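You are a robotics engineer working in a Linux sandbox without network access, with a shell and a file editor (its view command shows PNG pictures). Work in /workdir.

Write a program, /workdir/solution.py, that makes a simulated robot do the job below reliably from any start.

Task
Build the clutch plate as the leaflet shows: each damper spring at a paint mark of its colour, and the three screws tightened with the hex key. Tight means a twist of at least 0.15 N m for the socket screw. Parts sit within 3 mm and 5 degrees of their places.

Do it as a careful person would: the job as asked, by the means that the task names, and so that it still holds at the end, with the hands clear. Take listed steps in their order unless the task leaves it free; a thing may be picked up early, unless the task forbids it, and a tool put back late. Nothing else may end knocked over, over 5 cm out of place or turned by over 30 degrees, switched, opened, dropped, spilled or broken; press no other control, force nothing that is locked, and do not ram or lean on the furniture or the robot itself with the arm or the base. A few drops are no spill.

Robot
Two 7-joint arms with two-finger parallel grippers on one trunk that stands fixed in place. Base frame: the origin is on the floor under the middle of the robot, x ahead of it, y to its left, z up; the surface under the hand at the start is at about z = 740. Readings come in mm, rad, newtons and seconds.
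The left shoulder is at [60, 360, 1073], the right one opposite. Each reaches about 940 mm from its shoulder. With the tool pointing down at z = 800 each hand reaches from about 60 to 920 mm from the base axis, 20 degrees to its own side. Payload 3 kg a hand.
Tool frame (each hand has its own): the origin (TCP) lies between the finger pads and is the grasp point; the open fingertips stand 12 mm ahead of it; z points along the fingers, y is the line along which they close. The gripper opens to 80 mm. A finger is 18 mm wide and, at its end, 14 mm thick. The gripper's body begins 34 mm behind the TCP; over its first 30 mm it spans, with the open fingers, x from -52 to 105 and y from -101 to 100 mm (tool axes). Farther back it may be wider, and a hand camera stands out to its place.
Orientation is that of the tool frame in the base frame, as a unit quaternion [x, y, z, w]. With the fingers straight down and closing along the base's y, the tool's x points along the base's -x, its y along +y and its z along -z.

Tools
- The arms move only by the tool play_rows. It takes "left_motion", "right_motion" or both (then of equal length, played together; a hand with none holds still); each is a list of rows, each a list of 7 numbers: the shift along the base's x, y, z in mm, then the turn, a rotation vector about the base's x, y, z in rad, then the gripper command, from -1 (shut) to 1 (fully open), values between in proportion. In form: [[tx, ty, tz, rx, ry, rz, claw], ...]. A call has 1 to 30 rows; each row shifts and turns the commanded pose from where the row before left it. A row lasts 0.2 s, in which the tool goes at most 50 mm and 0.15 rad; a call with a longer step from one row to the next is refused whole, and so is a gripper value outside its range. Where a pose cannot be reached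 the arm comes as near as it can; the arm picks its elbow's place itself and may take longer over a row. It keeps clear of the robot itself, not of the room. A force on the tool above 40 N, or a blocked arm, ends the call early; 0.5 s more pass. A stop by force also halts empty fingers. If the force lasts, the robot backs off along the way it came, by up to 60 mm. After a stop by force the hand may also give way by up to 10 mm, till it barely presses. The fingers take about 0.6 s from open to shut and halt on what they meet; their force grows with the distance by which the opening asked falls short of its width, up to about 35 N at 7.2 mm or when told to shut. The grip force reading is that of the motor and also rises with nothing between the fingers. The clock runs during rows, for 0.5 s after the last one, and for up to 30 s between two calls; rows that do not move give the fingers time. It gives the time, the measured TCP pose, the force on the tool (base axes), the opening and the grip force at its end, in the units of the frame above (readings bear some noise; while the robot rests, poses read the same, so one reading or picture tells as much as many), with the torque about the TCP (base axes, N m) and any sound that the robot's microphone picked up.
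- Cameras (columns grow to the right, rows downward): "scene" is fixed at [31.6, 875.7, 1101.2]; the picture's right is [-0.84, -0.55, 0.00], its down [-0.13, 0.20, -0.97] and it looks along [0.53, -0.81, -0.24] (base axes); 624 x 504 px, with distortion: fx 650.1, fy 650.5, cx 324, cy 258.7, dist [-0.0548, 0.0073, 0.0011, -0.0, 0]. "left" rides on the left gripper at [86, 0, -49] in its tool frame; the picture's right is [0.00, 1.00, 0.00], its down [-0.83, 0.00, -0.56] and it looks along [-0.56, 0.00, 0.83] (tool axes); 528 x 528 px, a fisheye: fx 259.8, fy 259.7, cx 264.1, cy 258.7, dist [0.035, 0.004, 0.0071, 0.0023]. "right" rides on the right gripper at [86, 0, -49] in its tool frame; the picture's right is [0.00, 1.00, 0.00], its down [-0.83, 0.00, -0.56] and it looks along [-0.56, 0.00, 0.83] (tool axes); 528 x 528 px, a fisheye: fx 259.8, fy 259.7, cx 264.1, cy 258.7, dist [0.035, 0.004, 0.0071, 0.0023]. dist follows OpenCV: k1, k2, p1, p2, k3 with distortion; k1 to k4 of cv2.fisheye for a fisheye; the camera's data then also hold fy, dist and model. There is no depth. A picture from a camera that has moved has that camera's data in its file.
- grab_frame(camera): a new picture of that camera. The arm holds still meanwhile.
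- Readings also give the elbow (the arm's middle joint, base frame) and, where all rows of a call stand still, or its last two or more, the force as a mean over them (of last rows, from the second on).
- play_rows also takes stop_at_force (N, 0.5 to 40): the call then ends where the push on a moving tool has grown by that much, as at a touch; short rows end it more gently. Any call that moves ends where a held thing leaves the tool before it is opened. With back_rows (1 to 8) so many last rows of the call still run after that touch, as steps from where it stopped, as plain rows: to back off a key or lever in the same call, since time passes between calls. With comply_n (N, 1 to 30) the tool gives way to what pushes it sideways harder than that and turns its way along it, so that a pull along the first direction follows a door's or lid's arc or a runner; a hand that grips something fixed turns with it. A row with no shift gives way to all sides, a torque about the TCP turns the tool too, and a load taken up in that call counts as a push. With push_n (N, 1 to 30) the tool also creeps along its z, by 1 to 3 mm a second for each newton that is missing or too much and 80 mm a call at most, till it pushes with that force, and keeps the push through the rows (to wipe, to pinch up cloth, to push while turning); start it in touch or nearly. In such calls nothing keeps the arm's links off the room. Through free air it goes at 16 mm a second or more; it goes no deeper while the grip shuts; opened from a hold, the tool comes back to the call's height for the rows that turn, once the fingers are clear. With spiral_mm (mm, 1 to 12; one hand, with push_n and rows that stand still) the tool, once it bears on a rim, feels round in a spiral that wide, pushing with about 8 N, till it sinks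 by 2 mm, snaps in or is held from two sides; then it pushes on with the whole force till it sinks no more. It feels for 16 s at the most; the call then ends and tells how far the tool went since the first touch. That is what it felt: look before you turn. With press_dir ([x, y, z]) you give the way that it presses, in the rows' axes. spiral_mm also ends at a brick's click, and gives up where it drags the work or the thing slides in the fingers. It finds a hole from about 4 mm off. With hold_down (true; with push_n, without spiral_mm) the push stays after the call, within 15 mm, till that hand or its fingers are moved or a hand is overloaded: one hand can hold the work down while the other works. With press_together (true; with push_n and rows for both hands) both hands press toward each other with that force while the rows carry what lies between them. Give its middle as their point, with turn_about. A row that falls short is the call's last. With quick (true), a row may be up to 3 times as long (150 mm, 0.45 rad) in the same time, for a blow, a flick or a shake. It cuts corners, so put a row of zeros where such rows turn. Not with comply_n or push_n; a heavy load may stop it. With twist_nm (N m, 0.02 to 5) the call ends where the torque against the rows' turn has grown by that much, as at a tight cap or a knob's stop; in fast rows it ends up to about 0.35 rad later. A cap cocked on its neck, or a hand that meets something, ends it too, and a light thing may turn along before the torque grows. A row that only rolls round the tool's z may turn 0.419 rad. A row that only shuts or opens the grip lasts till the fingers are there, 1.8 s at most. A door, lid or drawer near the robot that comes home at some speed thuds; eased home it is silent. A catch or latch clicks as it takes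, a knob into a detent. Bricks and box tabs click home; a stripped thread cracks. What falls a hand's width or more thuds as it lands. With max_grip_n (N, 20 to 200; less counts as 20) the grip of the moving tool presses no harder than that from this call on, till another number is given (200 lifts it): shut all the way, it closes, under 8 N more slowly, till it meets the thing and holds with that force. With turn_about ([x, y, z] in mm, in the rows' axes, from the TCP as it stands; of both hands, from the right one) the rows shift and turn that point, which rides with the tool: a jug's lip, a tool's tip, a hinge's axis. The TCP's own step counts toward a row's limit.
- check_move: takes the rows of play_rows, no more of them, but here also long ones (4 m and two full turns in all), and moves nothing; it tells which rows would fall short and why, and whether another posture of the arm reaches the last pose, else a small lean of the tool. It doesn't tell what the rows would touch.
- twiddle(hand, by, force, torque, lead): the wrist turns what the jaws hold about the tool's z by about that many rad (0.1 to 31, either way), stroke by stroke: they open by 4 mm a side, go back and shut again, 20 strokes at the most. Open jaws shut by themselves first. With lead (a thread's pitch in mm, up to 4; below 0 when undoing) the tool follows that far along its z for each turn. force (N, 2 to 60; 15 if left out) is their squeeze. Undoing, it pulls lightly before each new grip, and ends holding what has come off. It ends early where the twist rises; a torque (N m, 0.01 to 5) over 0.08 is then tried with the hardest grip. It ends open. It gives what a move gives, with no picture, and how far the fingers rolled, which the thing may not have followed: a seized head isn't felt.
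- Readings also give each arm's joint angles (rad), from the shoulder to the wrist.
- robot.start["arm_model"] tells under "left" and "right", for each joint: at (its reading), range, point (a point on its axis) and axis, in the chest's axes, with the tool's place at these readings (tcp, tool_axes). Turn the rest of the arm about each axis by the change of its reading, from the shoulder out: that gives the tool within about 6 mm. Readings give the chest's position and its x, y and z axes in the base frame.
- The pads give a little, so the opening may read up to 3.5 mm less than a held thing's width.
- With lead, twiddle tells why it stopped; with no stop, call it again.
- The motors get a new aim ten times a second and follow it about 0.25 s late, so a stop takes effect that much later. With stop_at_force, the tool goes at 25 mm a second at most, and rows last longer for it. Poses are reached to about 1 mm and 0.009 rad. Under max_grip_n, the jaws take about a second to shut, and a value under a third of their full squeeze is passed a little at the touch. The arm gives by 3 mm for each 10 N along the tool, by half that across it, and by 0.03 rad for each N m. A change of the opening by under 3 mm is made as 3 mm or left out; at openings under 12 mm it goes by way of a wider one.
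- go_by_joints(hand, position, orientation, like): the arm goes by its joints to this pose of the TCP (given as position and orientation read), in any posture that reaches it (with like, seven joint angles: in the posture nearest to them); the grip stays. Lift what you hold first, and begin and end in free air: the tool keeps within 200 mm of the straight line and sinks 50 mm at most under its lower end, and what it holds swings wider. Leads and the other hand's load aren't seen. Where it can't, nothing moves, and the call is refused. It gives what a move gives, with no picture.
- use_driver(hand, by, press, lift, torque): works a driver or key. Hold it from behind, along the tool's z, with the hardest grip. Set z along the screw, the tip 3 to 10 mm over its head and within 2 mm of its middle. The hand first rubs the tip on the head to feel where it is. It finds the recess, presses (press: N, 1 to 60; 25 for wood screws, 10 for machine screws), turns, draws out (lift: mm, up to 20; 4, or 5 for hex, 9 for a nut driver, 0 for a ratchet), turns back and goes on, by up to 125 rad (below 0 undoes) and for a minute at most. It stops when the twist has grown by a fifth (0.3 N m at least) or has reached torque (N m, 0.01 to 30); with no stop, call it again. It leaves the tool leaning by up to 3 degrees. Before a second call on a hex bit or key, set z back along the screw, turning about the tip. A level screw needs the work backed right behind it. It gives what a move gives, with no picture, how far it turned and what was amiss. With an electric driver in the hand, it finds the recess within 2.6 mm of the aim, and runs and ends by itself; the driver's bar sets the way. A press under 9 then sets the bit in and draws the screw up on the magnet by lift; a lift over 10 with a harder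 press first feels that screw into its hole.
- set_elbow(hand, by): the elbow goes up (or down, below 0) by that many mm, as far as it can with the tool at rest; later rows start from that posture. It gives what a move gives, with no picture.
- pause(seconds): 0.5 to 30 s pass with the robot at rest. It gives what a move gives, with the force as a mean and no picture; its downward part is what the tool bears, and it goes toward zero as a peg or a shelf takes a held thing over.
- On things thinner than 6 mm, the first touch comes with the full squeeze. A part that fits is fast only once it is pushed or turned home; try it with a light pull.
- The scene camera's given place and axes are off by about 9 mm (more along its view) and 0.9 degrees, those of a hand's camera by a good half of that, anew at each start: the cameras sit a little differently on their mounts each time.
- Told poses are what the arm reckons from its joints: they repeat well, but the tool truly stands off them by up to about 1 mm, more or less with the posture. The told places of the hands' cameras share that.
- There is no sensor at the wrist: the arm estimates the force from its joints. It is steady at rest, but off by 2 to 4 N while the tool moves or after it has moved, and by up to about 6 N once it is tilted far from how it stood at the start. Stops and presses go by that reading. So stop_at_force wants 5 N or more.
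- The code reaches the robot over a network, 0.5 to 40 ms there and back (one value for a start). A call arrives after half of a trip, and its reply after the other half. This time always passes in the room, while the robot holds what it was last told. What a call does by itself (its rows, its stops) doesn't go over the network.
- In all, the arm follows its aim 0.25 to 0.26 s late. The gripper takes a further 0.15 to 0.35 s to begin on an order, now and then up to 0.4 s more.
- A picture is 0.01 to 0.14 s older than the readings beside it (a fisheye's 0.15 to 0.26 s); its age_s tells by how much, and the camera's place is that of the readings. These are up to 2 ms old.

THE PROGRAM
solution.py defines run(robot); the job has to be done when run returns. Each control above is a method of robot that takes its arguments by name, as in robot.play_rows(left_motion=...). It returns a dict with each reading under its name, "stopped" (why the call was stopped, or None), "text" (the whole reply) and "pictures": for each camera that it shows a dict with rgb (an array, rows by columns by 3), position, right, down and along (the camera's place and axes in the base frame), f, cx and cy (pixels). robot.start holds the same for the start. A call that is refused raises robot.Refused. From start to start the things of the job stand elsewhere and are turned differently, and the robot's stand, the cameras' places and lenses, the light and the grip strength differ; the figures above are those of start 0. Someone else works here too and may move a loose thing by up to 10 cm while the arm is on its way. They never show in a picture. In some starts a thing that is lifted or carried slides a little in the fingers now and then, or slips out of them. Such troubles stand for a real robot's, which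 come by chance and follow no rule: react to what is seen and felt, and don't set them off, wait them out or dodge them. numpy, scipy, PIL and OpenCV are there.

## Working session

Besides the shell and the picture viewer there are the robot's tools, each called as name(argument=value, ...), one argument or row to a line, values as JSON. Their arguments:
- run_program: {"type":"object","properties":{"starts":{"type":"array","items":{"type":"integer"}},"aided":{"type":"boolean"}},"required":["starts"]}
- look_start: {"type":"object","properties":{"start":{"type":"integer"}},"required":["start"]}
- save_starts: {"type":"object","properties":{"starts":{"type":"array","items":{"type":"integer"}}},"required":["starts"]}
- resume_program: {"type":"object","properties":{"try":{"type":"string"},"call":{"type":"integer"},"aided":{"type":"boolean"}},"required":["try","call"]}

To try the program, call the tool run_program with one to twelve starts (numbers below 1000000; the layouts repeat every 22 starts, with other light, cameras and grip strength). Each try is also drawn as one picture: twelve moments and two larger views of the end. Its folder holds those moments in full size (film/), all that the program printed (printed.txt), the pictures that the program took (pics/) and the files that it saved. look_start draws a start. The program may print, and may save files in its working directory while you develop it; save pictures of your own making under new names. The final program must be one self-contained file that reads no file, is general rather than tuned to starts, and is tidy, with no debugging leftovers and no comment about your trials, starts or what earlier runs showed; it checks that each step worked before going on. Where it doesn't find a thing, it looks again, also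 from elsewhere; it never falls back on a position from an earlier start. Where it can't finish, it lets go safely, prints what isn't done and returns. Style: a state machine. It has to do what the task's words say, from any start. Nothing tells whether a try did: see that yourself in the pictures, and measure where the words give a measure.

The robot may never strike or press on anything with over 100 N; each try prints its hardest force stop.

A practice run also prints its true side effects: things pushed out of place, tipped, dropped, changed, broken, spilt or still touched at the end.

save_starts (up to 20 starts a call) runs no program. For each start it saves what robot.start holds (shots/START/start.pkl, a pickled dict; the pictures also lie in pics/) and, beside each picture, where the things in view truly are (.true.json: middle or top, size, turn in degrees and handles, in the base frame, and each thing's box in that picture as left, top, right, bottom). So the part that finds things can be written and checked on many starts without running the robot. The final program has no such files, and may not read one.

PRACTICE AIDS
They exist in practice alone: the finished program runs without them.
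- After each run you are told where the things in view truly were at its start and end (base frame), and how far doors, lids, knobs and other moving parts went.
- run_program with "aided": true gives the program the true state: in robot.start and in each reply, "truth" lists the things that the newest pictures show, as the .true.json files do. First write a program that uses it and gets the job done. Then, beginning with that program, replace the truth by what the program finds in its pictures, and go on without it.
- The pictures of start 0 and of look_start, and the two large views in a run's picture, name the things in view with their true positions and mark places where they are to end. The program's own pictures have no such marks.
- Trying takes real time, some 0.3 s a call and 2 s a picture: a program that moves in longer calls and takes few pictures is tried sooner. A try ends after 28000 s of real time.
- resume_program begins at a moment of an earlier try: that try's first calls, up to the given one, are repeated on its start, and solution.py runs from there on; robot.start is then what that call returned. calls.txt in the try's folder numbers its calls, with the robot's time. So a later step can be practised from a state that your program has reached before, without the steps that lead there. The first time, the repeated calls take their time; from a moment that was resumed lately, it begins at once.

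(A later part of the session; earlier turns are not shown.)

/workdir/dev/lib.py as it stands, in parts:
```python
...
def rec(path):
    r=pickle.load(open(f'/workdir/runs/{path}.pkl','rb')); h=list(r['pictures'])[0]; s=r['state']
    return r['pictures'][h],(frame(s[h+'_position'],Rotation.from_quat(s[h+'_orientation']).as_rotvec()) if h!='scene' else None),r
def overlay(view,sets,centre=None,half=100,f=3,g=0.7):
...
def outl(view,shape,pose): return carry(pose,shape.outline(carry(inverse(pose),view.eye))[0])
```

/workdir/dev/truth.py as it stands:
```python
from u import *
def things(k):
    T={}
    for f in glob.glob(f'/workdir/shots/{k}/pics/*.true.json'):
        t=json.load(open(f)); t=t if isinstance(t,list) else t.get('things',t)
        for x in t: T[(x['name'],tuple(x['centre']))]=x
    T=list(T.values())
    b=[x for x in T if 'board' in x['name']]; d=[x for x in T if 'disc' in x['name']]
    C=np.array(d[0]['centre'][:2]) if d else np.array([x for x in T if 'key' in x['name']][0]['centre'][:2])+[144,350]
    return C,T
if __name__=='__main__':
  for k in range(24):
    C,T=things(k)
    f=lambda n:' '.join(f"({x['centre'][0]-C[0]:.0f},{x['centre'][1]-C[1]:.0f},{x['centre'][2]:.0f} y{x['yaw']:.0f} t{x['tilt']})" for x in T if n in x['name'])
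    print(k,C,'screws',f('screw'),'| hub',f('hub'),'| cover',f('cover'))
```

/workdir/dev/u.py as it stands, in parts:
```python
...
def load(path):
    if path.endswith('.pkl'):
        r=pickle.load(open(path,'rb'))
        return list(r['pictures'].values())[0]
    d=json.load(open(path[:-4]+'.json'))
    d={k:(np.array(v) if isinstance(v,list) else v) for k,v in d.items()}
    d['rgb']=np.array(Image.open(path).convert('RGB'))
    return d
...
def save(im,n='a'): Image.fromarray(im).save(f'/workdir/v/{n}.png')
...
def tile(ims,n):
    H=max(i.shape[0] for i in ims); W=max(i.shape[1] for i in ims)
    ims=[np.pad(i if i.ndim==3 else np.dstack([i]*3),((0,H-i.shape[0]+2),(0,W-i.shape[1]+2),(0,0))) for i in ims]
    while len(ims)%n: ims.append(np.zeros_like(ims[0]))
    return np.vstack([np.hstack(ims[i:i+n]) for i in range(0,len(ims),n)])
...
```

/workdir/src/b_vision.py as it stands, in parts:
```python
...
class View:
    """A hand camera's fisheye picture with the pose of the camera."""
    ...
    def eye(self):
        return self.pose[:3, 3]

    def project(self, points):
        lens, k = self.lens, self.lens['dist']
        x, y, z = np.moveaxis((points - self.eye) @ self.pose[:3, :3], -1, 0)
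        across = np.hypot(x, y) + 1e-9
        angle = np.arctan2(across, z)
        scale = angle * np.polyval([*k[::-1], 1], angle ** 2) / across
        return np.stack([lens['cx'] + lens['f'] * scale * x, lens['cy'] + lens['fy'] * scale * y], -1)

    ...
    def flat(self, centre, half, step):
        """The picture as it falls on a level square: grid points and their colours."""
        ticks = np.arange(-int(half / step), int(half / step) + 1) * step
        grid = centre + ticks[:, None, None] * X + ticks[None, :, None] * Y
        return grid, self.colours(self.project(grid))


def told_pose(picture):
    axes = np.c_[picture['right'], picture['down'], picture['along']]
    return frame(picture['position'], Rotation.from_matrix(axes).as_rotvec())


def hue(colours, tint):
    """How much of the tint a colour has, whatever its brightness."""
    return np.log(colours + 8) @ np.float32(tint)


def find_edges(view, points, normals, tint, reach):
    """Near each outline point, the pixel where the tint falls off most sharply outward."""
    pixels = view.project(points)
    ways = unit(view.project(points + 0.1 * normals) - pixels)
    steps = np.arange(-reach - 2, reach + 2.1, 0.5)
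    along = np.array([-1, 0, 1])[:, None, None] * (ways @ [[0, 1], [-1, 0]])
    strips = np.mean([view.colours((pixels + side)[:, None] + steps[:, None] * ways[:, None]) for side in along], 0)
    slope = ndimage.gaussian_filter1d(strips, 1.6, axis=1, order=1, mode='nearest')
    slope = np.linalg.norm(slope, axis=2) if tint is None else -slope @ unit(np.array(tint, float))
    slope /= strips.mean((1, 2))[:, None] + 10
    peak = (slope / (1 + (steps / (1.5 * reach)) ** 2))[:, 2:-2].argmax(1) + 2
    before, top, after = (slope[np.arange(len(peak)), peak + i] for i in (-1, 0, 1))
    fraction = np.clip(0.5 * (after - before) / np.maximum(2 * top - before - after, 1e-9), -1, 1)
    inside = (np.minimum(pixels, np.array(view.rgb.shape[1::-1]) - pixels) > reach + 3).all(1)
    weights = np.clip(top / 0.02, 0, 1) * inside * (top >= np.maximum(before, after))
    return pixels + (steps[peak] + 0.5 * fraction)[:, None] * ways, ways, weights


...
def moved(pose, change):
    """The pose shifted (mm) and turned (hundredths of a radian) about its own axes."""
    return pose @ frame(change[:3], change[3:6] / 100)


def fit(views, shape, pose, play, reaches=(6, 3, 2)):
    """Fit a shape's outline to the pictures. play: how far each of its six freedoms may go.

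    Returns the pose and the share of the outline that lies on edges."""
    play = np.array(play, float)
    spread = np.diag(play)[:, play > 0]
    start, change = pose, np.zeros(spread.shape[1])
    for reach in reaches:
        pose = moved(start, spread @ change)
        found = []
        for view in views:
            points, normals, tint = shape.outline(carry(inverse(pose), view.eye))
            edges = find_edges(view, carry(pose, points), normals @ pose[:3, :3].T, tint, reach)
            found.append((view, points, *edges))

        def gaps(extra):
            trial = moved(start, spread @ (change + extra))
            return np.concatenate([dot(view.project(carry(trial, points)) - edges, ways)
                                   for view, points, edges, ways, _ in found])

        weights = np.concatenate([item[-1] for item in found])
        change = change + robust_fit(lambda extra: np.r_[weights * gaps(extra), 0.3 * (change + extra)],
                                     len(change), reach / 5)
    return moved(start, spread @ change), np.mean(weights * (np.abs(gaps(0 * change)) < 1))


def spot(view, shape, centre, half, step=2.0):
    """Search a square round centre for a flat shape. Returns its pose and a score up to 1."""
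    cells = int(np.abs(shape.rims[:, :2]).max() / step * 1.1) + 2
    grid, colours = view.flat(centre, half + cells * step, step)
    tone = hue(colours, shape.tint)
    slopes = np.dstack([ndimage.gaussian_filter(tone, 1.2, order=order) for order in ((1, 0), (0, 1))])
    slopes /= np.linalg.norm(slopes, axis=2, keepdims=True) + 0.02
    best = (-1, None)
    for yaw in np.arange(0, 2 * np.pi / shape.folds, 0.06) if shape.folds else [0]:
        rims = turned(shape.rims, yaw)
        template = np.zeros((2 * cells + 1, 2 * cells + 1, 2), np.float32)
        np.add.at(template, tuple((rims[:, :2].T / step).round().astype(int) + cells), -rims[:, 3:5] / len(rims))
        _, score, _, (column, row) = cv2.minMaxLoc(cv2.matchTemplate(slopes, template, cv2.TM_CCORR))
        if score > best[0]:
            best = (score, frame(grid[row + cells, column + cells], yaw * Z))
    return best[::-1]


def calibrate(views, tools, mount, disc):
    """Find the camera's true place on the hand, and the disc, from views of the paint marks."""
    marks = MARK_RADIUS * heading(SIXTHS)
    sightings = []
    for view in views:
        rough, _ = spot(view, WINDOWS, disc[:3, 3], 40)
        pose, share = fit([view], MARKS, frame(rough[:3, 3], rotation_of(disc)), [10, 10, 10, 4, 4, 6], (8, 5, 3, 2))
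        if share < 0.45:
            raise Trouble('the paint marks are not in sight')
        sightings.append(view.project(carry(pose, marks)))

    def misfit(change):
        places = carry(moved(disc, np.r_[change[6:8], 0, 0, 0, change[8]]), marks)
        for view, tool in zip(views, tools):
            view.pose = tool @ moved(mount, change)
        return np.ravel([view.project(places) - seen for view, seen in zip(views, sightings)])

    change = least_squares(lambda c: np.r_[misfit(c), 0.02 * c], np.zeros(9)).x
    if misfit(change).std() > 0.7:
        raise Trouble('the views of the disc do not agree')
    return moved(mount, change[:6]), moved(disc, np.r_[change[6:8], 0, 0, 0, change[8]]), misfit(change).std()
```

View /workdir/v/a.png

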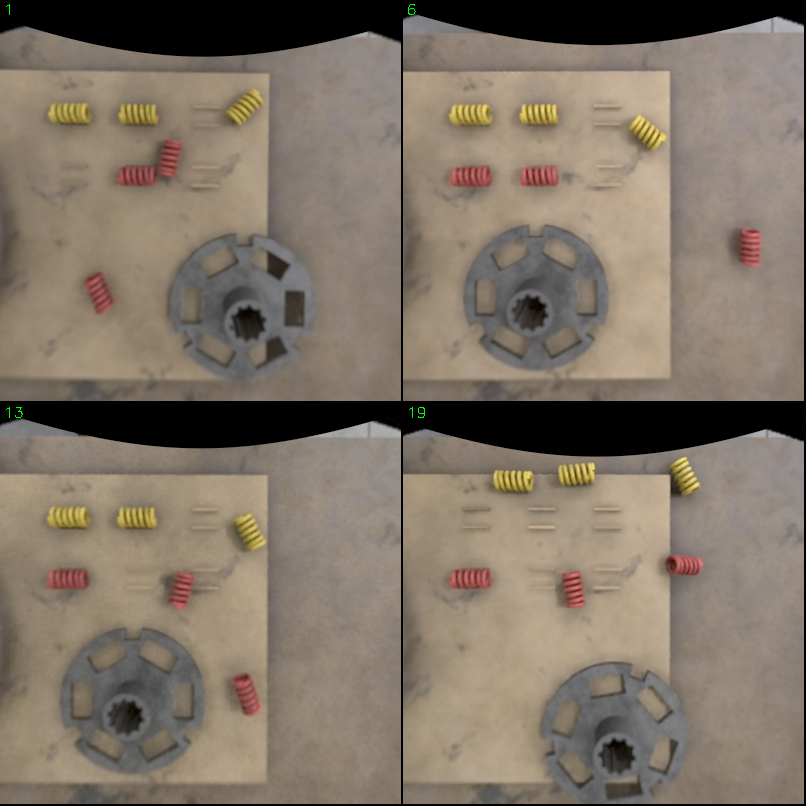

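```bash
cd /workdir/src; cat > a_head.py <<'E'
"""Builds the clutch plate: washer, hub, springs, washer, preload ring, cover and three screws.

Lengths are in mm and angles in rad. A pose is a 4 x 4 matrix in the base frame. Places on the
assembly board are given from the middle of the clutch disc's top face."""

from collections import namedtuple
from functools import lru_cache

import cv2
import numpy as np
from scipy import ndimage
from scipy.optimize import least_squares
from scipy.spatial.transform import Rotation

X, Y, Z = np.eye(3)


class Trouble(Exception):
    """A step did not work."""


# ---------------------------------------------------------------- geometry

def frame(position=(0, 0, 0), turn=(0, 0, 0)):
    """Pose from a position and a rotation vector."""
    pose = np.eye(4)
    pose[:3, :3] = cv2.Rodrigues(np.array(turn, float))[0]
    pose[:3, 3] = position
    return pose


def inverse(pose):
    return np.linalg.inv(pose)


def carry(pose, points):
    return np.asarray(points) @ pose[:3, :3].T + pose[:3, 3]


def place_of(pose):
    return pose[:3, 3]


def rotation_of(pose):
    return Rotation.from_matrix(pose[:3, :3]).as_rotvec()


def shifted(pose, shift):
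    return frame(shift) @ pose


def raised(pose, level):
    return shifted(pose, max(0, level - pose[2, 3]) * Z)


def hand_pose(position, yaw=0.0, pitch=0.0, roll=0.0):
    """Tool pose with the fingers down; at yaw 0 the camera is on the robot's side."""
    return frame(position, yaw * Z) @ frame(turn=pitch * Y) @ frame(turn=roll * X) @ frame(turn=np.pi * Y)


def dot(a, b):
    return (a * b).sum(-1)


def length(vector):
    return np.linalg.norm(vector, axis=-1)


def unit(vector):
    return vector / (length(vector)[..., None] + 1e-12)


def heading(angle):
    angle = np.asarray(angle, float)
    return np.stack([np.cos(angle), np.sin(angle), 0 * angle], -1)


def bearing(vector):
    return np.arctan2(vector[1], vector[0])


def wrapped(angle, period=2 * np.pi):
    return (angle + period / 2) % period - period / 2


def round_the_clock(count):
    return np.arange(count) * 2 * np.pi / count


def apart(a, b):
    """Level distance between two poses."""
    return length((place_of(a) - place_of(b))[:2])


E
python3 - <<'E'
s=open('b_vision.py').read()
a=s.index('def spot('); 
s=s[:a]+'''def spot(view, shape, centre, half, step=2.0):
    """Search a level square round centre for a shape. Returns (score, pose) pairs, best first."""
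    cells = int(length(shape.rims[:, :2]).max() / step) + 2
    grid, colours = view.flat(centre, half + cells * step, step)
    tone = hue(colours, shape.tint)
    slopes = np.dstack([ndimage.gaussian_filter(tone, 1.2, order=order) for order in ((1, 0), (0, 1))])
    slopes /= length(slopes)[..., None] + shape.contrast
    yaws = np.arange(0, 2 * np.pi / shape.folds, 2.2 / cells) if shape.folds else [0]
    scores = []
    for yaw in yaws:
        rims = turned(shape.rims, yaw)
        template = np.zeros((2 * cells + 1, 2 * cells + 1, 2), np.float32)
        np.add.at(template, tuple((rims[:, :2].T / step).round().astype(int) + cells), -rims[:, 3:5] / len(rims))
        scores.append(cv2.matchTemplate(slopes, template, cv2.TM_CCORR))
    best, scores = np.max(scores, 0), np.array(scores)
    peaks = np.argwhere((best == ndimage.maximum_filter(best, int(1.3 * cells))) & (best > shape.least))
    found = [(best[i, j], frame(grid[i + cells, j + cells], yaws[scores[:, i, j].argmax()] * Z)) for i, j in peaks]
    return sorted(found, key=lambda item: -item[0])


def calibrate(views, tools, mount, disc):
    """Find the camera's true place on the hand, and the disc, from views of the paint marks."""
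    marks = MARK_RADIUS * heading(SIXTHS)
    sightings = []
    for view in views:
        rough = spot(view, WINDOWS, place_of(disc), 40)
        start = frame(place_of(rough[0][1]), rotation_of(disc)) if rough else disc
        pose, share = fit([view], MARKS, start, [10, 10, 10, 4, 4, 6], (8, 5, 3, 2))
        if share < 0.45:
            raise Trouble('the paint marks are not in sight')
        sightings.append(view.project(carry(pose, marks)))

    def guess(change):
        return moved(mount, change[:6]), moved(disc, np.r_[change[6:8], 0, 0, 0, change[8]])

    def misfit(change):
        camera, plate = guess(change)
        for view, tool in zip(views, tools):
            view.pose = tool @ camera
        return np.ravel([view.project(carry(plate, marks)) - seen for view, seen in zip(views, sightings)])

    change = least_squares(lambda change: np.r_[misfit(change), 0.02 * change], np.zeros(9)).x
    if misfit(change).std() > 0.9:
        raise Trouble('the views of the disc do not agree')
    return guess(change)


'''
s=s.replace("np.mean(weights * (np.abs(gaps(0 * change)) < 1))","np.mean((weights > 0.3) & (np.abs(gaps(0 * change)) < 1.2))")
s=s.replace("return self.pose[:3, 3]","return place_of(self.pose)")
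open('b_vision.py','w').write(s)
E
cat > c_shapes.py <<'E'
# ---------------------------------------------------------------- the parts' outlines

RED, YELLOW, BLUE, STEEL = (1, -1.3, 0.3), (-0.3, 1.3, -1), (-1, 0, 1), (-1, 0, 1)
SIXTHS = round_the_clock(6) + np.pi / 6
THIRDS = round_the_clock(3) + np.pi / 3
MARK_RADIUS, WINDOW_RADIUS, POST_RADIUS = 85.5, 52.0, 70.0


def turned(outline, angle):
    return carry(frame(turn=angle * Z), np.reshape(outline, (-1, 3))).reshape(-1, 6)


def circle(radius, centre=(0, 0, 0)):
    """Outline points with their outward normals; a negative radius makes a hole."""
    ways = heading(round_the_clock(int(16 + 1.5 * abs(radius))))
    return np.c_[centre + radius * ways, ways]


def oblong(long, wide):
    rows = [(t * long, side * wide / 2, 0, 0, side, 0) for side in (-1, 1) for t in np.linspace(-0.4, 0.4, 8)]
    rows += [(side * long / 2, t * wide, 0, side, 0, 0) for side in (-1, 1) for t in np.linspace(-0.33, 0.33, 6)]
    return np.array(rows)


def window(angle, radius, wide, long):
    """Outline of an oblong hole that lies across the given heading."""
    rows = turned(oblong(long, wide), np.pi / 2) * [1, 1, 1, -1, -1, -1]
    return turned(rows + [radius, 0, 0, 0, 0, 0], angle)


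def paint_mark(angle):
    normals = heading(np.r_[round_the_clock(12) + np.pi / 12, np.repeat([0, np.pi], 5)])
    along = np.r_[np.sign(normals[:12, 1]), np.tile(np.linspace(-0.8, 0.8, 5), 2)]
    return turned(np.c_[MARK_RADIUS * X + 10.3 * along[:, None] * Y + 3.5 * normals, normals], angle)


def hub_rims():
    rim = circle(74)
    notches = [window(angle, 68, 10, 16.5)[np.r_[8:28]] for angle in THIRDS]
    return [rim[np.cos(3 * bearing(rim.T)) > -0.88], *notches, *[window(a, WINDOW_RADIUS, 20.6, 36.6) for a in SIXTHS]]


def cover_rims():
    holes = [circle(-4.3, POST_RADIUS * heading(angle)) for angle in THIRDS]
    return [circle(80), *holes, *[window(a, WINDOW_RADIUS, 16, 37) for a in SIXTHS]]


class Plate:
    """A flat part with a boss (radius, height) in its middle; the origin lies in its top face."""

    contrast, least = 0.02, 0.4

    def __init__(self, rims, thickness, tint, folds, boss=(0, 0)):
        self.rims, self.thickness, self.tint, self.folds, self.boss = np.vstack(rims), thickness, tint, folds, boss
        self.body = [(0 * X, 0 * X, length(self.rims[:, :2]).max(), 0), (0 * X, 0 * X, *boss)]
        self.hull = self.rims[:, :3] - thickness * Z

    def outline(self, eye):
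        """The points of the outline that the eye sees, with their outward normals."""
        points, normals = self.rims[:, :3].copy(), self.rims[:, 3:]
        points[dot(normals, eye - points) > 0, 2] -= self.thickness
        sight = unit(eye - points)
        normals = unit(normals * sight[:, 2:] - Z * dot(normals, sight)[:, None])
        seen = np.ones(len(points), bool)
        for level in np.linspace(0.2, 1, 5) * self.boss[1]:
            crossing = points + sight * ((level - points[:, 2]) / sight[:, 2])[:, None]
            seen &= length(crossing[:, :2]) > self.boss[0] + 1.5
        return points[seen], normals[seen]


class Rod:
    """A part made of cylinders (from, to, radius) along its x axis."""

    contrast, least, folds = 0.06, 0.5, 2
    AROUND = np.roll(heading(round_the_clock(28)), 1, axis=1)

    def __init__(self, sections, tint):
        self.sections, self.tint = sections, tint
        self.rims = oblong(sections[0][1] - sections[0][0], 2 * sections[0][2])
        self.body = [((start + r / 2) * X, (end - r / 2) * X, r, r) for start, end, r in sections]
        self.hull = np.vstack([x * X + r * self.AROUND for *ends, r in sections for x in ends])

    def outline(self, eye):
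        rows = []
        for start, end, radius in self.sections:
            for x, outward in ((start, -1), (end, 1)):
                points = x * X + radius * self.AROUND
                sight = unit(eye - points)
                normals = np.cross(np.cross(X, self.AROUND), sight)
                normals *= np.sign(dot(normals, self.AROUND + outward * X))[:, None]
                on_edge = (dot(self.AROUND, sight) > 0) != (outward * sight[:, 0] > 0)
                rows.append(np.c_[points, unit(normals)][on_edge & (length(normals) > 0.5)])
            swing = np.arccos(min(1, radius / length(eye[1:])))
            for way in np.roll(heading(bearing(eye[1:]) + np.array([-swing, swing])), 1, axis=1):
                rows.append([np.r_[x * X + radius * way, way] for x in np.arange(start + 1.5, end - 1, 1.5)])
        points, normals = np.hsplit(np.vstack(rows), 2)
        probes = points + 0.8 * normals
        sight = eye - probes
        seen = np.ones(len(points), bool)
        for start, end, radius in self.sections:
            span = np.sort((np.array([[start], [end]]) - probes[:, 0]) / (sight[:, 0] + 1e-9), axis=0)
            nearest = np.clip(-dot(probes[:, 1:], sight[:, 1:]) / dot(sight[:, 1:], sight[:, 1:]), *span)
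            seen &= length(probes[:, 1:] + nearest[:, None] * sight[:, 1:]) > radius
        return points[seen], normals[seen]


MARKS = Plate([paint_mark(a) for a in SIXTHS], 0, (1, 0, -1), 6, (15, 46))
WINDOWS = Plate([window(a, WINDOW_RADIUS, 16, 36.6) for a in SIXTHS], 0, (1, 0, -1), 6, (15, 46))


E
sed -i 's/points, normals, tint = shape.outline/points, normals = shape.outline/; s/normals @ pose\[:3, :3\].T, tint, reach/normals @ pose[:3, :3].T, shape.tint, reach/' b_vision.py
cd ../dev; cat > t18.py <<'E'
from lib import *
from truth import things
CAL=pickle.load(open('cal.pkl','rb'))
ims=[]
for k in [1,2,5,6,7,8,9,10,11,13,14,19]:
    p,t,r=rec(f'011_start{k}/left_survey'); m,d,g=CAL[k,'left']
    v=View(p,t@m,100/g); C=d[:3,3]; T=things(k)[1]; out=f'{k}'; sets=[]
    t0=time.time()
    for n,tint in(('red',RED),('yellow',YELLOW)):
        sh=Rod([(-18,18,10)],tint); sh.least=0.3
        for sc,pose in spot(v,sh,C+[-20,300,-16],240):
            x=min([x for x in T if n in x['name']],key=lambda x:length(pose[:2,3]-x['centre'][:2]))
            p2,q=fit([v],sh,pose,[4,4,0,0,0,20]); e=p2[:2,3]-x['centre'][:2]
            out+=f" |{n[0]} {sc:.2f} {q:.2f} "+(f"{length(e):.0f} {wrapped(np.degrees(rotation_of(p2)[2])-x['yaw'],180):.0f}" if length(e)<30 else 'FALSE')
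            sets.append(outl(v,sh,p2))
    print(out,round(time.time()-t0,1))
    if k in(1,19): ims.append(overlay(v,sets,C+[-60,330,-16],100,3))
save(tile(ims,2))
E
python3 t18.py
```

```text
1 |r 0.72 0.42 4 -1 |r 0.70 0.26 2 -4 |r 0.70 0.35 1 4 |y 0.75 0.35 0 -0 |y 0.73 0.33 2 -2 |y 0.73 0.36 3 -0 |y 0.45 0.38 FALSE |y 0.41 0.49 FALSE |y 0.41 0.50 FALSE |y 0.38 0.54 FALSE |y 0.37 0.36 FALSE |y 0.37 0.21 FALSE |y 0.36 0.23 FALSE 0.7
2 |r 0.73 0.29 1 -0 |r 0.72 0.25 1 -0 |r 0.70 0.35 2 -4 |y 0.74 0.40 1 1 |y 0.74 0.38 1 -0 |y 0.73 0.43 1 3 |y 0.44 0.27 FALSE |y 0.41 0.67 FALSE |y 0.40 0.70 FALSE |y 0.38 0.63 FALSE |y 0.36 0.38 FALSE |y 0.36 0.62 FALSE |y 0.36 0.35 FALSE 0.6
5 |r 0.74 0.32 1 1 |r 0.72 0.43 1 0 |r 0.72 0.38 1 3 |y 0.76 0.49 8 1 |y 0.75 0.38 2 1 |y 0.74 0.37 1 4 |y 0.45 0.10 FALSE |y 0.40 0.61 FALSE |y 0.40 0.58 FALSE |y 0.40 0.33 FALSE |y 0.39 0.31 FALSE |y 0.37 0.50 FALSE |y 0.37 0.43 FALSE 0.6
6 |r 0.75 0.29 2 4 |r 0.73 0.47 11 -0 |r 0.72 0.48 2 1 |y 0.76 0.38 2 1 |y 0.76 0.35 2 -0 |y 0.74 0.29 1 5 |y 0.45 0.35 FALSE |y 0.40 0.41 FALSE |y 0.40 0.62 FALSE |y 0.39 0.35 FALSE |y 0.39 0.65 FALSE |y 0.39 0.50 FALSE |y 0.38 0.42 FALSE 0.6
7 |r 0.72 0.38 3 -0 |r 0.71 0.38 3 0 |r 0.71 0.33 1 0 |y 0.77 0.30 1 -1 |y 0.77 0.26 3 5 |y 0.75 0.39 4 0 |y 0.41 0.50 FALSE |y 0.41 0.52 FALSE |y 0.40 0.46 FALSE |y 0.40 0.50 FALSE |y 0.38 0.33 FALSE |y 0.35 0.39 FALSE |y 0.30 0.31 FALSE 0.6
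8 |r 0.73 0.34 2 4 |r 0.72 0.37 0 1 |r 0.71 0.30 2 0 |y 0.76 0.34 2 -3 |y 0.75 0.32 2 -0 |y 0.74 0.23 3 0 |y 0.41 0.64 FALSE |y 0.41 0.35 FALSE |y 0.41 0.51 FALSE |y 0.40 0.62 FALSE |y 0.40 0.33 FALSE |y 0.38 0.33 FALSE |y 0.37 0.57 FALSE 0.6
9 |r 0.74 0.35 1 -4 |r 0.74 0.38 1 1 |r 0.72 0.42 2 0 |y 0.74 0.30 2 -4 |y 0.74 0.28 2 1 |y 0.73 0.38 2 -0 |y 0.43 0.09 FALSE |y 0.41 0.49 FALSE |y 0.41 0.44 FALSE |y 0.40 0.61 FALSE |y 0.38 0.38 FALSE |y 0.37 0.58 FALSE |y 0.36 0.41 FALSE 0.6
10 |r 0.73 0.42 0 3 |r 0.72 0.32 1 6 |r 0.71 0.43 3 0 |y 0.75 0.32 1 1 |y 0.74 0.45 1 4 |y 0.74 0.47 3 -1 |y 0.43 0.38 FALSE |y 0.42 0.46 FALSE |y 0.40 0.60 FALSE |y 0.40 0.57 FALSE |y 0.39 0.49 FALSE |y 0.39 0.35 FALSE |y 0.38 0.52 FALSE 0.6
11 |r 0.74 0.28 2 6 |r 0.74 0.33 1 1 |r 0.72 0.35 2 0 |y 0.78 0.38 2 1 |y 0.77 0.45 2 1 |y 0.76 0.28 2 1 |y 0.46 0.35 FALSE |y 0.41 0.42 FALSE |y 0.41 0.49 FALSE |y 0.39 0.46 FALSE |y 0.38 0.36 FALSE |y 0.37 0.35 FALSE |y 0.35 0.28 FALSE 0.6
13 |r 0.72 0.31 2 -1 |r 0.71 0.32 2 1 |r 0.68 0.43 2 -1 |y 0.75 0.33 2 5 |y 0.73 0.36 2 3 |y 0.70 0.39 1 1 |y 0.45 0.33 FALSE |y 0.40 0.65 FALSE |y 0.39 0.52 FALSE |y 0.38 0.30 FALSE |y 0.36 0.31 FALSE |y 0.36 0.33 FALSE |y 0.35 0.36 FALSE 0.6
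14 |r 0.73 0.25 2 -2 |r 0.73 0.23 1 2 |r 0.72 0.30 3 -4 |y 0.76 0.35 1 -3 |y 0.74 0.34 3 -2 |y 0.74 0.48 2 0 |y 0.44 0.15 FALSE |y 0.41 0.42 FALSE |y 0.41 0.31 FALSE |y 0.40 0.43 FALSE |y 0.38 0.50 FALSE |y 0.37 0.22 FALSE |y 0.35 0.45 FALSE 0.6
19 |r 0.74 0.41 1 -1 |r 0.72 0.40 1 -2 |r 0.72 0.48 3 -0 |y 0.76 0.32 2 -1 |y 0.75 0.27 2 0 |y 0.73 0.45 5 -0 |y 0.45 0.45 FALSE |y 0.42 0.41 FALSE |y 0.41 0.34 FALSE |y 0.41 0.56 FALSE |y 0.40 0.61 FALSE |y 0.40 0.45 FALSE |y 0.37 0.33 FALSE 0.5
```

View /workdir/v/a.png

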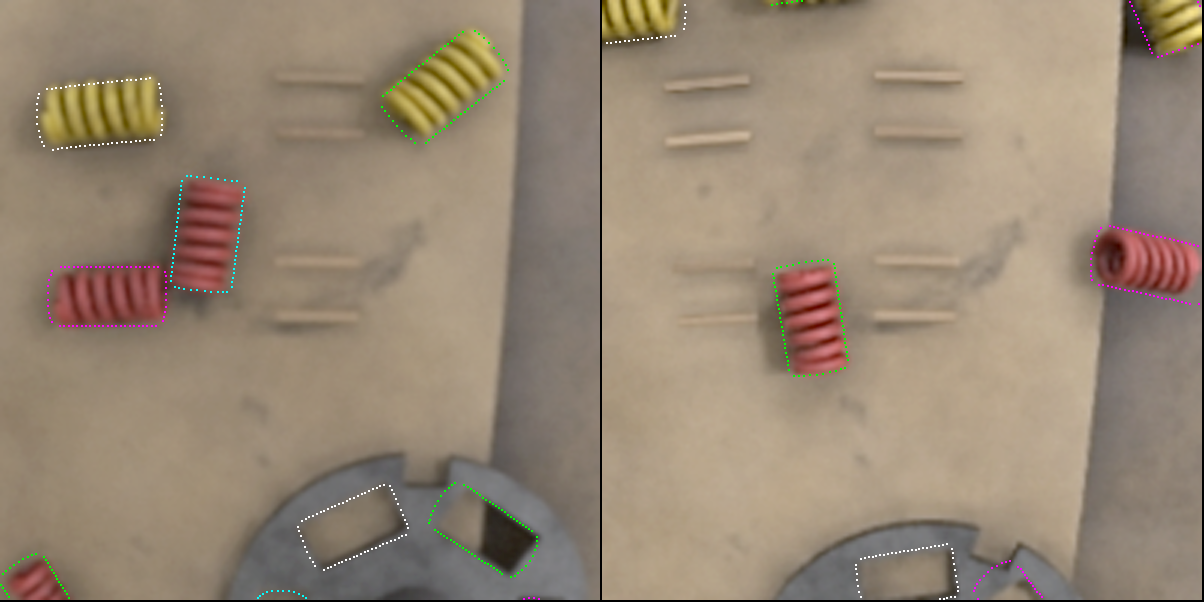

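```bash
cd /workdir/dev; cat > t19.py <<'E'
from lib import *
M=pickle.load(open('m0.pkl','rb')); ims=[];ms=[]
def V(n):
    p,t,r=rec('007_start0/'+n); h=list(r['pictures'])[0]; m,d,g=M[h]
    return View(p,t@m,100/g),t,r
for n,c,tint,yaw in [('s00',[482.3,269,762],RED,90),('s10',[420.3,337,762],YELLOW,90),('s01',None,RED,90),('s32',None,YELLOW,120),('s54',[591.5,44,784],YELLOW,60)]:
    v,t,r=V(n)
    if c is None: c=t[:3,3]-9*Z
    sh=Rod([(-18,18,10)],tint); pose=frame(c,np.radians(yaw)*Z)
    ims.append(overlay(v,[outl(v,sh,pose)],c,60,2))
    m=np.clip((hue(v.rgb,tint)-0.1)/0.8,0,1)*255; v.rgb=np.dstack([m]*3); ms.append(overlay(v,[outl(v,sh,pose)],c,60,2,1))
save(tile(ims+ms,5))
E
python3 t19.py
```

```text
(no output)
```

View /workdir/v/a.png

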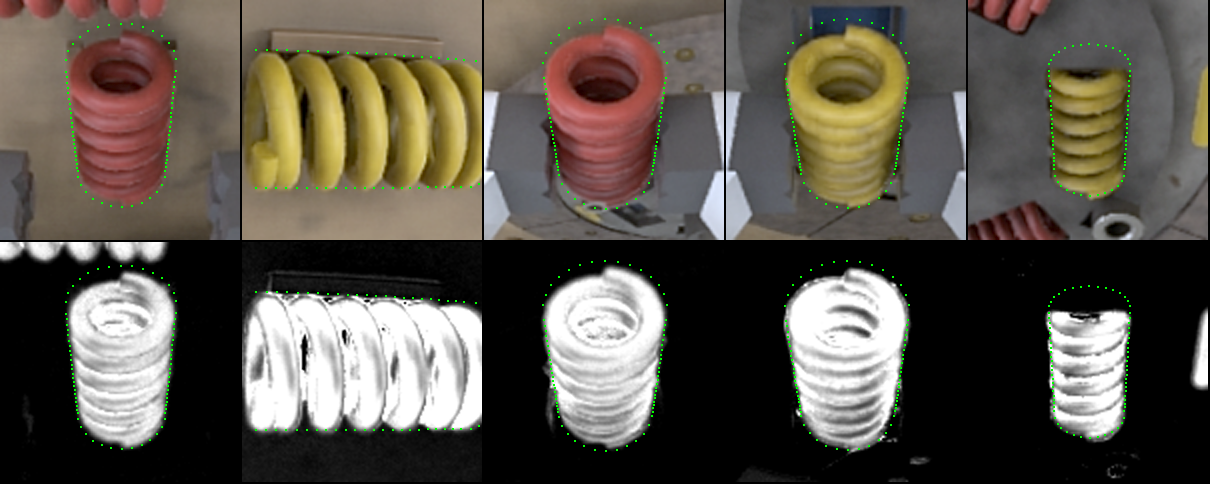

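```bash
cd /workdir/src; python3 - <<'E'
s=open('b_vision.py').read()
s=s.replace('def find_edges(view, points, normals, tint, reach):\n    """Near each outline point, the pixel where the tint falls off most sharply outward."""','def find_edges(view, points, normals, tone, reach):\n    """Near each outline point, the pixel where the tone falls off most sharply outward."""')
s=s.replace("""    slope = ndimage.gaussian_filter1d(strips, 1.6, axis=1, order=1, mode='nearest')
    slope = np.linalg.norm(slope, axis=2) if tint is None else -slope @ unit(np.array(tint, float))
    slope /= strips.mean((1, 2))[:, None] + 10
""","""    slope = -ndimage.gaussian_filter1d(tone(strips), 1.6, axis=1, order=1, mode='nearest')
""")
s=s.replace('shape.tint, reach','shape.tone, reach').replace('top / 0.02','top / 0.015')
open('b_vision.py','w').write(s)
s=open('c_shapes.py').read()
s=s.replace('''        self.hull = self.rims[:, :3] - thickness * Z

''','''        self.hull = self.rims[:, :3] - thickness * Z

    def tone(self, strips):
        return strips @ unit(np.array(self.tint, float)) / (strips.mean((1, 2))[:, None] + 10)

''')
s=s.replace('''    contrast, least, folds = 0.06, 0.5, 2
    AROUND''','''    AROUND''').replace('''    def __init__(self, sections, tint):
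        self.sections, self.tint = sections, tint
        self.rims = oblong(sections[0][1] - sections[0][0], 2 * sections[0][2])
''','''    def __init__(self, *sections):
        self.sections = sections
''')
s=s.replace('''MARKS = Plate''','''class Painted(Rod):
    """A cylinder of a strong colour."""

    contrast, least, folds = 0.06, 0.56, 2

    def __init__(self, long, wide, tint):
        super().__init__((-long / 2, long / 2, wide / 2))
        self.rims, self.tint = oblong(long, wide), tint

    def tone(self, strips):
        return 0.3 * np.clip((hue(strips, self.tint) - 0.25) / 0.35, 0, 1)


MARKS = Plate''')
open('c_shapes.py','w').write(s)
E
cat > d_parts.py <<'E'
# ---------------------------------------------------------------- the parts and the leaflet's steps

Kind = namedtuple('Kind', 'name shape side rest opening width holds alike entry drop')
Kind.__doc__ = """A kind of part.

rest: height of its origin over what it lies on. opening, width: of the jaws before and in the grip.
holds: (cost, pose of the hand in the part's frame). alike: (cost, turn that leaves the part the same).
entry: the lift over its seat at which it is lined up. drop: the lift at which it is let go."""


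def spins(count):
    return [(0, frame(turn=angle * Z)) for angle in round_the_clock(count)]


def ring(name, thickness, tint):
    shape = Plate([circle(29), circle(-21.5)], thickness, tint, None)
    return Kind(name, shape, 'right', thickness, 68, 57.1, [(0, hand_pose((10.5 - thickness) * Z))], spins(12), 30, 3)


def spring(name, tint):
    holds = [(abs(offset) / 2, hand_pose((0, offset, 15), np.pi / 2)) for offset in (0, -3, 3)]
    alike = [(5 * abs(roll), frame(turn=yaw * Z) @ frame(turn=roll * X))
             for yaw in (0, np.pi) for roll in (0, -0.12, 0.12, -0.24, 0.24)]
    return Kind(name, Painted(34, 19.4, tint), 'left', 10, 48, 34.5, holds, alike, 18, 5.5)


def boss_holds(height):
    return [(0, hand_pose(height * Z, yaw)) for yaw in np.arange(4) * np.pi / 6]


WASHER = ring('friction washer', 3, RED)
BLUE_RING = ring('preload ring', 2, BLUE)
RED_SPRING, YELLOW_SPRING = spring('red spring', RED), spring('yellow spring', YELLOW)
HUB = Kind('hub', Plate(hub_rims(), 6, STEEL, 3, (21.5, 26)), 'left', 6, 60, 43, boss_holds(22), spins(3), 48, 0)
COVER = Kind('cover', Plate(cover_rims(), 2.5, STEEL, 3, (26, 11.5)), 'right', 2.5, 64, 51.9, boss_holds(14),
             spins(3), 34, 0)

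Part = namedtuple('Part', 'kind pose')


def leaflet(colours):
    """The parts in their order with their seats; colours tells which spring each paint mark asks for."""
    springs = [Part(kind, frame(WINDOW_RADIUS * heading(angle) + 6 * Z, (angle + np.pi / 2) * Z))
               for kind in (RED_SPRING, YELLOW_SPRING) for angle, mark in zip(SIXTHS, colours) if mark is kind]
    return [Part(WASHER, frame(3 * Z)), Part(HUB, frame(9 * Z)), *springs,
            Part(WASHER, frame(12 * Z)), Part(BLUE_RING, frame(14 * Z)), Part(COVER, frame(16.5 * Z))]


E
cat > e_room.py <<'E'
# ---------------------------------------------------------------- room to move

DISC_LEVEL, BOARD_LEVEL, TABLE_LEVEL = 778.3, 752.3, 740.3
BOARD = ((-175, -392), (152, 392))
WALL = -615
PEGS = [(-74, y) for y in (-190, -265, -340)]
CUPS = [(-142, y) for y in (-180, -228, -276)]
KEY_STAND = (-144, -350)
FIXTURES = [((0, 0), 140, 778), ((0, 0), 15, 824), (KEY_STAND, 11, 785),
            *[(POST_RADIUS * heading(angle)[:2], 7, 792) for angle in THIRDS],
            *[(peg, 24, 760) for peg in PEGS], *[(peg, 21, 766) for peg in PEGS], *[(cup, 10, 765) for cup in CUPS]]


def hand_boxes(opening):
    """The hand as boxes in the tool frame: (x from, to, y from, to, z from, to, spacing of points)."""
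    gap = opening / 2
    fingers = [(-half, half, *sorted([side * gap, side * (gap + thick)]), *span, 3)
               for side in (-1, 1) for half, thick, span in ((9, 14, (-8, 12)), (11, 28, (-30, -8)))]
    return fingers + [(-34, 34, -103, 103, -100, -30, 9), (-54, 108, -24, 24, -75, -30, 9),
                      (-52, 52, -52, 52, -260, -100, 13)]


@lru_cache(maxsize=None)
def hand_points(opening):
    clouds = []
    for x0, x1, y0, y1, z0, z1, spacing in hand_boxes(opening):
        ticks = [np.linspace(a, b, int((b - a) / step) + 2) for a, b, step in
                 ((x0, x1, spacing), (y0, y1, spacing), (z0, z1, 4 * spacing))]
        clouds.append(np.stack(np.meshgrid(*ticks), -1).reshape(-1, 3))
    return np.vstack(clouds)


class Room:
    """The heights of all that stands on the table, on a grid of 1 mm round the disc."""

    CORNER, SIZE = np.array([-450, -800]), (1000, 1600)

    def __init__(self, disc):
        self.disc = disc
        self.built, self.loose = [], []

    def at(self, place, level):
        """A place on the board in the base frame."""
        return np.r_[carry(self.disc, np.r_[place, 0])[:2], level]

    def cells(self, points):
        cells = carry(inverse(self.disc), points)[..., :2] - self.CORNER
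        return np.clip(cells.round().astype(int), 0, np.array(self.SIZE) - 1)

    def heights(self, margin=0, parts=()):
        """The map with the fixtures, the built and the given parts, all widened by the margin."""
        heights = np.full(self.SIZE, TABLE_LEVEL, np.float32)
        (x0, y0), (x1, y1) = np.array(BOARD) + [[-margin], [margin]] - self.CORNER
        heights[x0:x1, y0:y1] = BOARD_LEVEL
        xs, ys = (np.arange(size) + corner for size, corner in zip(self.SIZE, self.CORNER))
        heights[:, np.abs(ys + 40) < 290 + margin] += np.clip(3 * (xs - 165 + margin), 0, 265)[:, None]
        heights[:, ys < WALL + 10 + margin] = 3000
        sticks = [(self.at(place, top), self.at(place, top), radius, 0) for place, radius, top in FIXTURES]
        sticks += [(*carry(part.pose, [a, b]), radius, rise)
                   for part in (*self.built, *parts) for a, b, radius, rise in part.kind.shape.body]
        for top, a, b, radius in sorted(((max(a[2], b[2]) + rise, a, b, radius) for a, b, radius, rise in sticks),
                                        key=lambda stick: stick[0]):
            ends = self.cells(np.array([a, b]))[:, ::-1].tolist()
            cv2.line(heights, *map(tuple, ends), float(top), max(1, int(2 * (radius + margin))))
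        return heights

    def floor(self, point):
        return float(self.heights()[tuple(self.cells(point))])

    def headroom(self, heights, points):
        return (points[:, 2] - heights[tuple(self.cells(points).T)]).min()


E
cat > f_arm.py <<'E'
# ---------------------------------------------------------------- an arm

class Arm:
    """One arm with its gripper and its camera."""

    def __init__(self, robot, side):
        self.robot, self.side, self.room = robot, side, None
        model, start = robot.start['arm_model'][side], robot.start
        chest = np.array(start['chest axes']).T
        self.pivots = start['chest position'] + np.array(model['point']) @ chest.T
        self.axes = unit(np.array(model['axis']) @ chest.T)
        self.limits, self.zero = np.array(model['range']), np.array(model['at'])
        self.home = frame(start['chest position'] + chest @ model['tcp'],
                          Rotation.from_matrix(chest @ np.array(model['tool_axes']).T).as_rotvec())
        self.mirror = np.array([model['axis'][0][2], 1] * 4)[:7].round()
        self.note(start)
        self.goal, self.opening = self.pose, 80
        self.mount, self.gain = inverse(self.pose) @ told_pose(start['pictures'][side]), 1.0
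        self.disc = None  # the disc as this arm sees it
        self.load = None  # the part in the jaws, with its pose in the tool frame

    def note(self, reply):
        self.stopped = reply.get('stopped')
        turn = Rotation.from_quat(reply[self.side + '_orientation']).as_rotvec()
        self.pose = frame(reply[self.side + '_position'], turn)
        self.joints = np.array(reply[self.side + '_joint angles'])
        self.width = reply[self.side + '_width']

    # ---- kinematics

    def reach(self, joints):
        """The tool's pose at these joint angles."""
        pose = np.eye(4)
        for pivot, axis, angle in zip(self.pivots, self.axes, joints - self.zero):
            pose = pose @ frame(pivot, axis * angle) @ frame(-pivot)
        return pose @ self.home

    def postures(self, pose):
        """Joint angles that give the pose, over the range of the last joint, and how strained each is."""
        x, y, z, p = pose[:3].T
        q7 = np.linspace(*self.limits[6], 230) * self.mirror[6]
        u = np.outer(np.sin(q7), y) - np.outer(np.cos(q7), x)
        v = p - 207 * z - 88 * u - self.pivots[0]
        with np.errstate(invalid='ignore'):
            q4 = 0.467 + np.arccos((dot(v, v) - 326.6 ** 2 - 392.8 ** 2) / (2 * 326.6 * 392.8))
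            c4, s4 = np.cos(q4), np.sin(q4)
            along = 384 + 316 * c4 + 82.5 * s4
            q6 = np.arctan2(dot(v, u), v @ z) - np.arccos(along / np.hypot(dot(v, u), v @ z))
        a5 = np.outer(np.cos(q6), z) + np.sin(q6)[:, None] * u
        e5 = (v - along[:, None] * a5) / (82.5 * c4 - 82.5 - 316 * s4)[:, None]
        a4, a6 = np.cross(a5, e5), np.cross(u, z)
        a3 = c4[:, None] * a5 - s4[:, None] * e5
        lean = np.where(dot(np.cross(Z, a3), a4) < 0, -1, 1)
        q1 = np.arctan2(lean * a3[:, 1], lean * a3[:, 0])
        q2 = lean * np.arccos(np.clip(a3[:, 2], -1, 1))
        a2 = heading(q1 + np.pi / 2)
        q3 = np.arctan2(dot(np.cross(a2, a4), a3), dot(a2, a4))
        q5 = np.arctan2(dot(np.cross(a4, a6), a5), dot(a4, a6))
        joints = np.c_[q1, q2, q3, q4, q5, q6, q7] * self.mirror
        slack = np.minimum(np.minimum(joints - self.limits[:, 0], self.limits[:, 1] - joints).min(1), q4 - 0.65)
        elbow = self.pivots[0] + 316 * a3 + 82.5 * np.cross(a4, a3)
        gap = elbow[:, 1] - self.room.at((0, WALL), 0)[1]
        strain = q3 ** 2 + q5 ** 2 + 0.03 / np.maximum(slack, 0.01) + (np.maximum(200 - gap, 0) / 40) ** 2
        usable = (slack > 0.04) & (gap > 150) & (np.abs(q3) < 1.6) & (np.abs(q5) < 1.6)
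        return joints, np.where(usable, strain, np.inf)

    def points(self, opening, loaded=True):
        """The hand and its load as points in the tool frame."""
        points = hand_points(round(opening))
        if loaded and self.load:
            points = np.vstack([points, carry(self.load.pose, self.load.kind.shape.hull)])
        return points

    def choose(self, options, opening, parts=(), margins=(8, 4, 2, 1), loaded=False):
        """The cheapest of the (cost, pose, ...) options that the arm reaches and where the hand has room."""
        maps = [self.room.heights(margin, parts) for margin in margins]
        points, best = self.points(opening, loaded), (np.inf, None)
        for cost, pose, *rest in sorted(options, key=lambda option: option[0]):
            if cost >= best[0]:
                break
            cost += max(self.postures(shifted(pose, lift * Z))[1].min() for lift in (0, 45))
            for heights, crowding in zip(maps, (0, 0.4, 1.5, 4)):
                if cost + crowding < best[0] and self.room.headroom(heights, carry(pose, points)) > 0.2:
                    best = (cost + crowding, pose, *rest)
        return best

    # ---- motion

    def play(self, rows, **options):
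        for first in range(0, len(rows), 30):
            motion = [[*map(float, row), self.opening / 40 - 1] for row in rows[first:first + 30]]
            self.note(self.robot.play_rows(**{self.side + '_motion': motion}, **options))
            if self.stopped:
                self.goal = self.pose
                return False
        return True

    def slide(self, pose, step=30.0, **options):
        """Move in a straight line. Tells whether the move ran to its end."""
        change = np.r_[place_of(pose) - place_of(self.goal), rotation_of(pose @ inverse(self.goal))]
        count = int(np.ceil(max(length(change[:3]) / step, length(change[3:]) / 0.14, 1)))
        self.goal = pose
        return self.play([change / count] * count, **options)

    def glide(self, pose, step=30.0):
        """Move in a straight line through free air."""
        if not self.slide(pose, step) or length(place_of(self.pose) - place_of(pose)) > 5:
            raise Trouble(f'the {self.side} arm did not get to its place')

    def feel(self, pose, force=7.0, step=3.0):
        """Move gently till the hand meets something. Returns the way that was left to go."""
        self.slide(pose, step, stop_at_force=force)
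        return length(place_of(self.pose) - place_of(pose))

    def lift(self, height, step=15.0):
        self.glide(shifted(self.goal, height * Z), step)

    def grip(self, opening):
        if opening != self.opening:
            self.opening = opening
            self.play([np.zeros(6)])

    def travel(self, pose):
        """Go to a pose by the joints, as low as the things on the way allow."""
        heights = self.room.heights(18, self.room.loose)
        points = self.points(max(self.opening, self.width))
        for level in range(780, 1200, 20):
            start, end = raised(self.goal, level), raised(pose, level)
            (starts, early), (ends, late) = self.postures(start), self.postures(end)
            early += length(starts - self.joints) ** 2
            if np.isinf(late.min()) or (level > self.goal[2, 3] and not np.isfinite(early).any()):
                continue
            first = starts[np.nanargmin(early)] if level > self.goal[2, 3] else self.joints
            path = np.linspace(first, ends[late.argmin()], 16)
            if all(self.room.headroom(heights, carry(self.reach(joints), points)) > 14 for joints in path):
                break
        else:
            raise Trouble(f'the {self.side} arm has no free way')
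        if level > self.goal[2, 3] + 1:
            self.glide(start)
        turn = Rotation.from_matrix(end[:3, :3]).as_quat()
        self.note(self.robot.go_by_joints(hand=self.side, position=place_of(end).tolist(),
                                          orientation=turn.tolist(), like=path[-1].tolist()))
        self.goal = self.pose if self.stopped else end
        if self.stopped:
            raise Trouble(f'the {self.side} arm met something on its way')
        if level > pose[2, 3]:
            self.glide(pose, 20)

    def park(self):
        self.travel(hand_pose(PARKS[self.side]))

    # ---- sight

    def look(self):
        self.note(self.robot.pause(seconds=0.5))
        picture = self.robot.grab_frame(camera=self.side)['pictures'][self.side]
        return View(picture, self.pose @ self.mount, self.gain)

    def look_at(self, point, height, yaw=0.0, insist=0.3):
        """Take a picture from nearly straight above a point."""
        options = []
        for turn in wrapped(round_the_clock(12)):
            eye = point + height * (Z - 0.2 * heading(yaw + turn))
            for pitch, roll, _ in [0 * Z, *0.2 * heading(round_the_clock(8)), *0.4 * heading(round_the_clock(8))]:
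                pose = hand_pose(eye, yaw + turn, pitch, roll) @ frame(-place_of(self.mount))
                cost = insist * abs(turn) + 6 * np.hypot(pitch, roll)
                options += [(cost + lift / 25, shifted(pose, lift * Z)) for lift in (0, 50)]
        _, pose = self.choose(options, max(self.opening, self.width), self.room.loose, (20,), loaded=True)
        if pose is None:
            raise Trouble(f'the {self.side} camera cannot be brought there')
        self.travel(pose)
        return self.look()


PARKS = {'left': (430, 480, 1030), 'right': (560, -370, 1130)}


E
```

```text
(no output)
```

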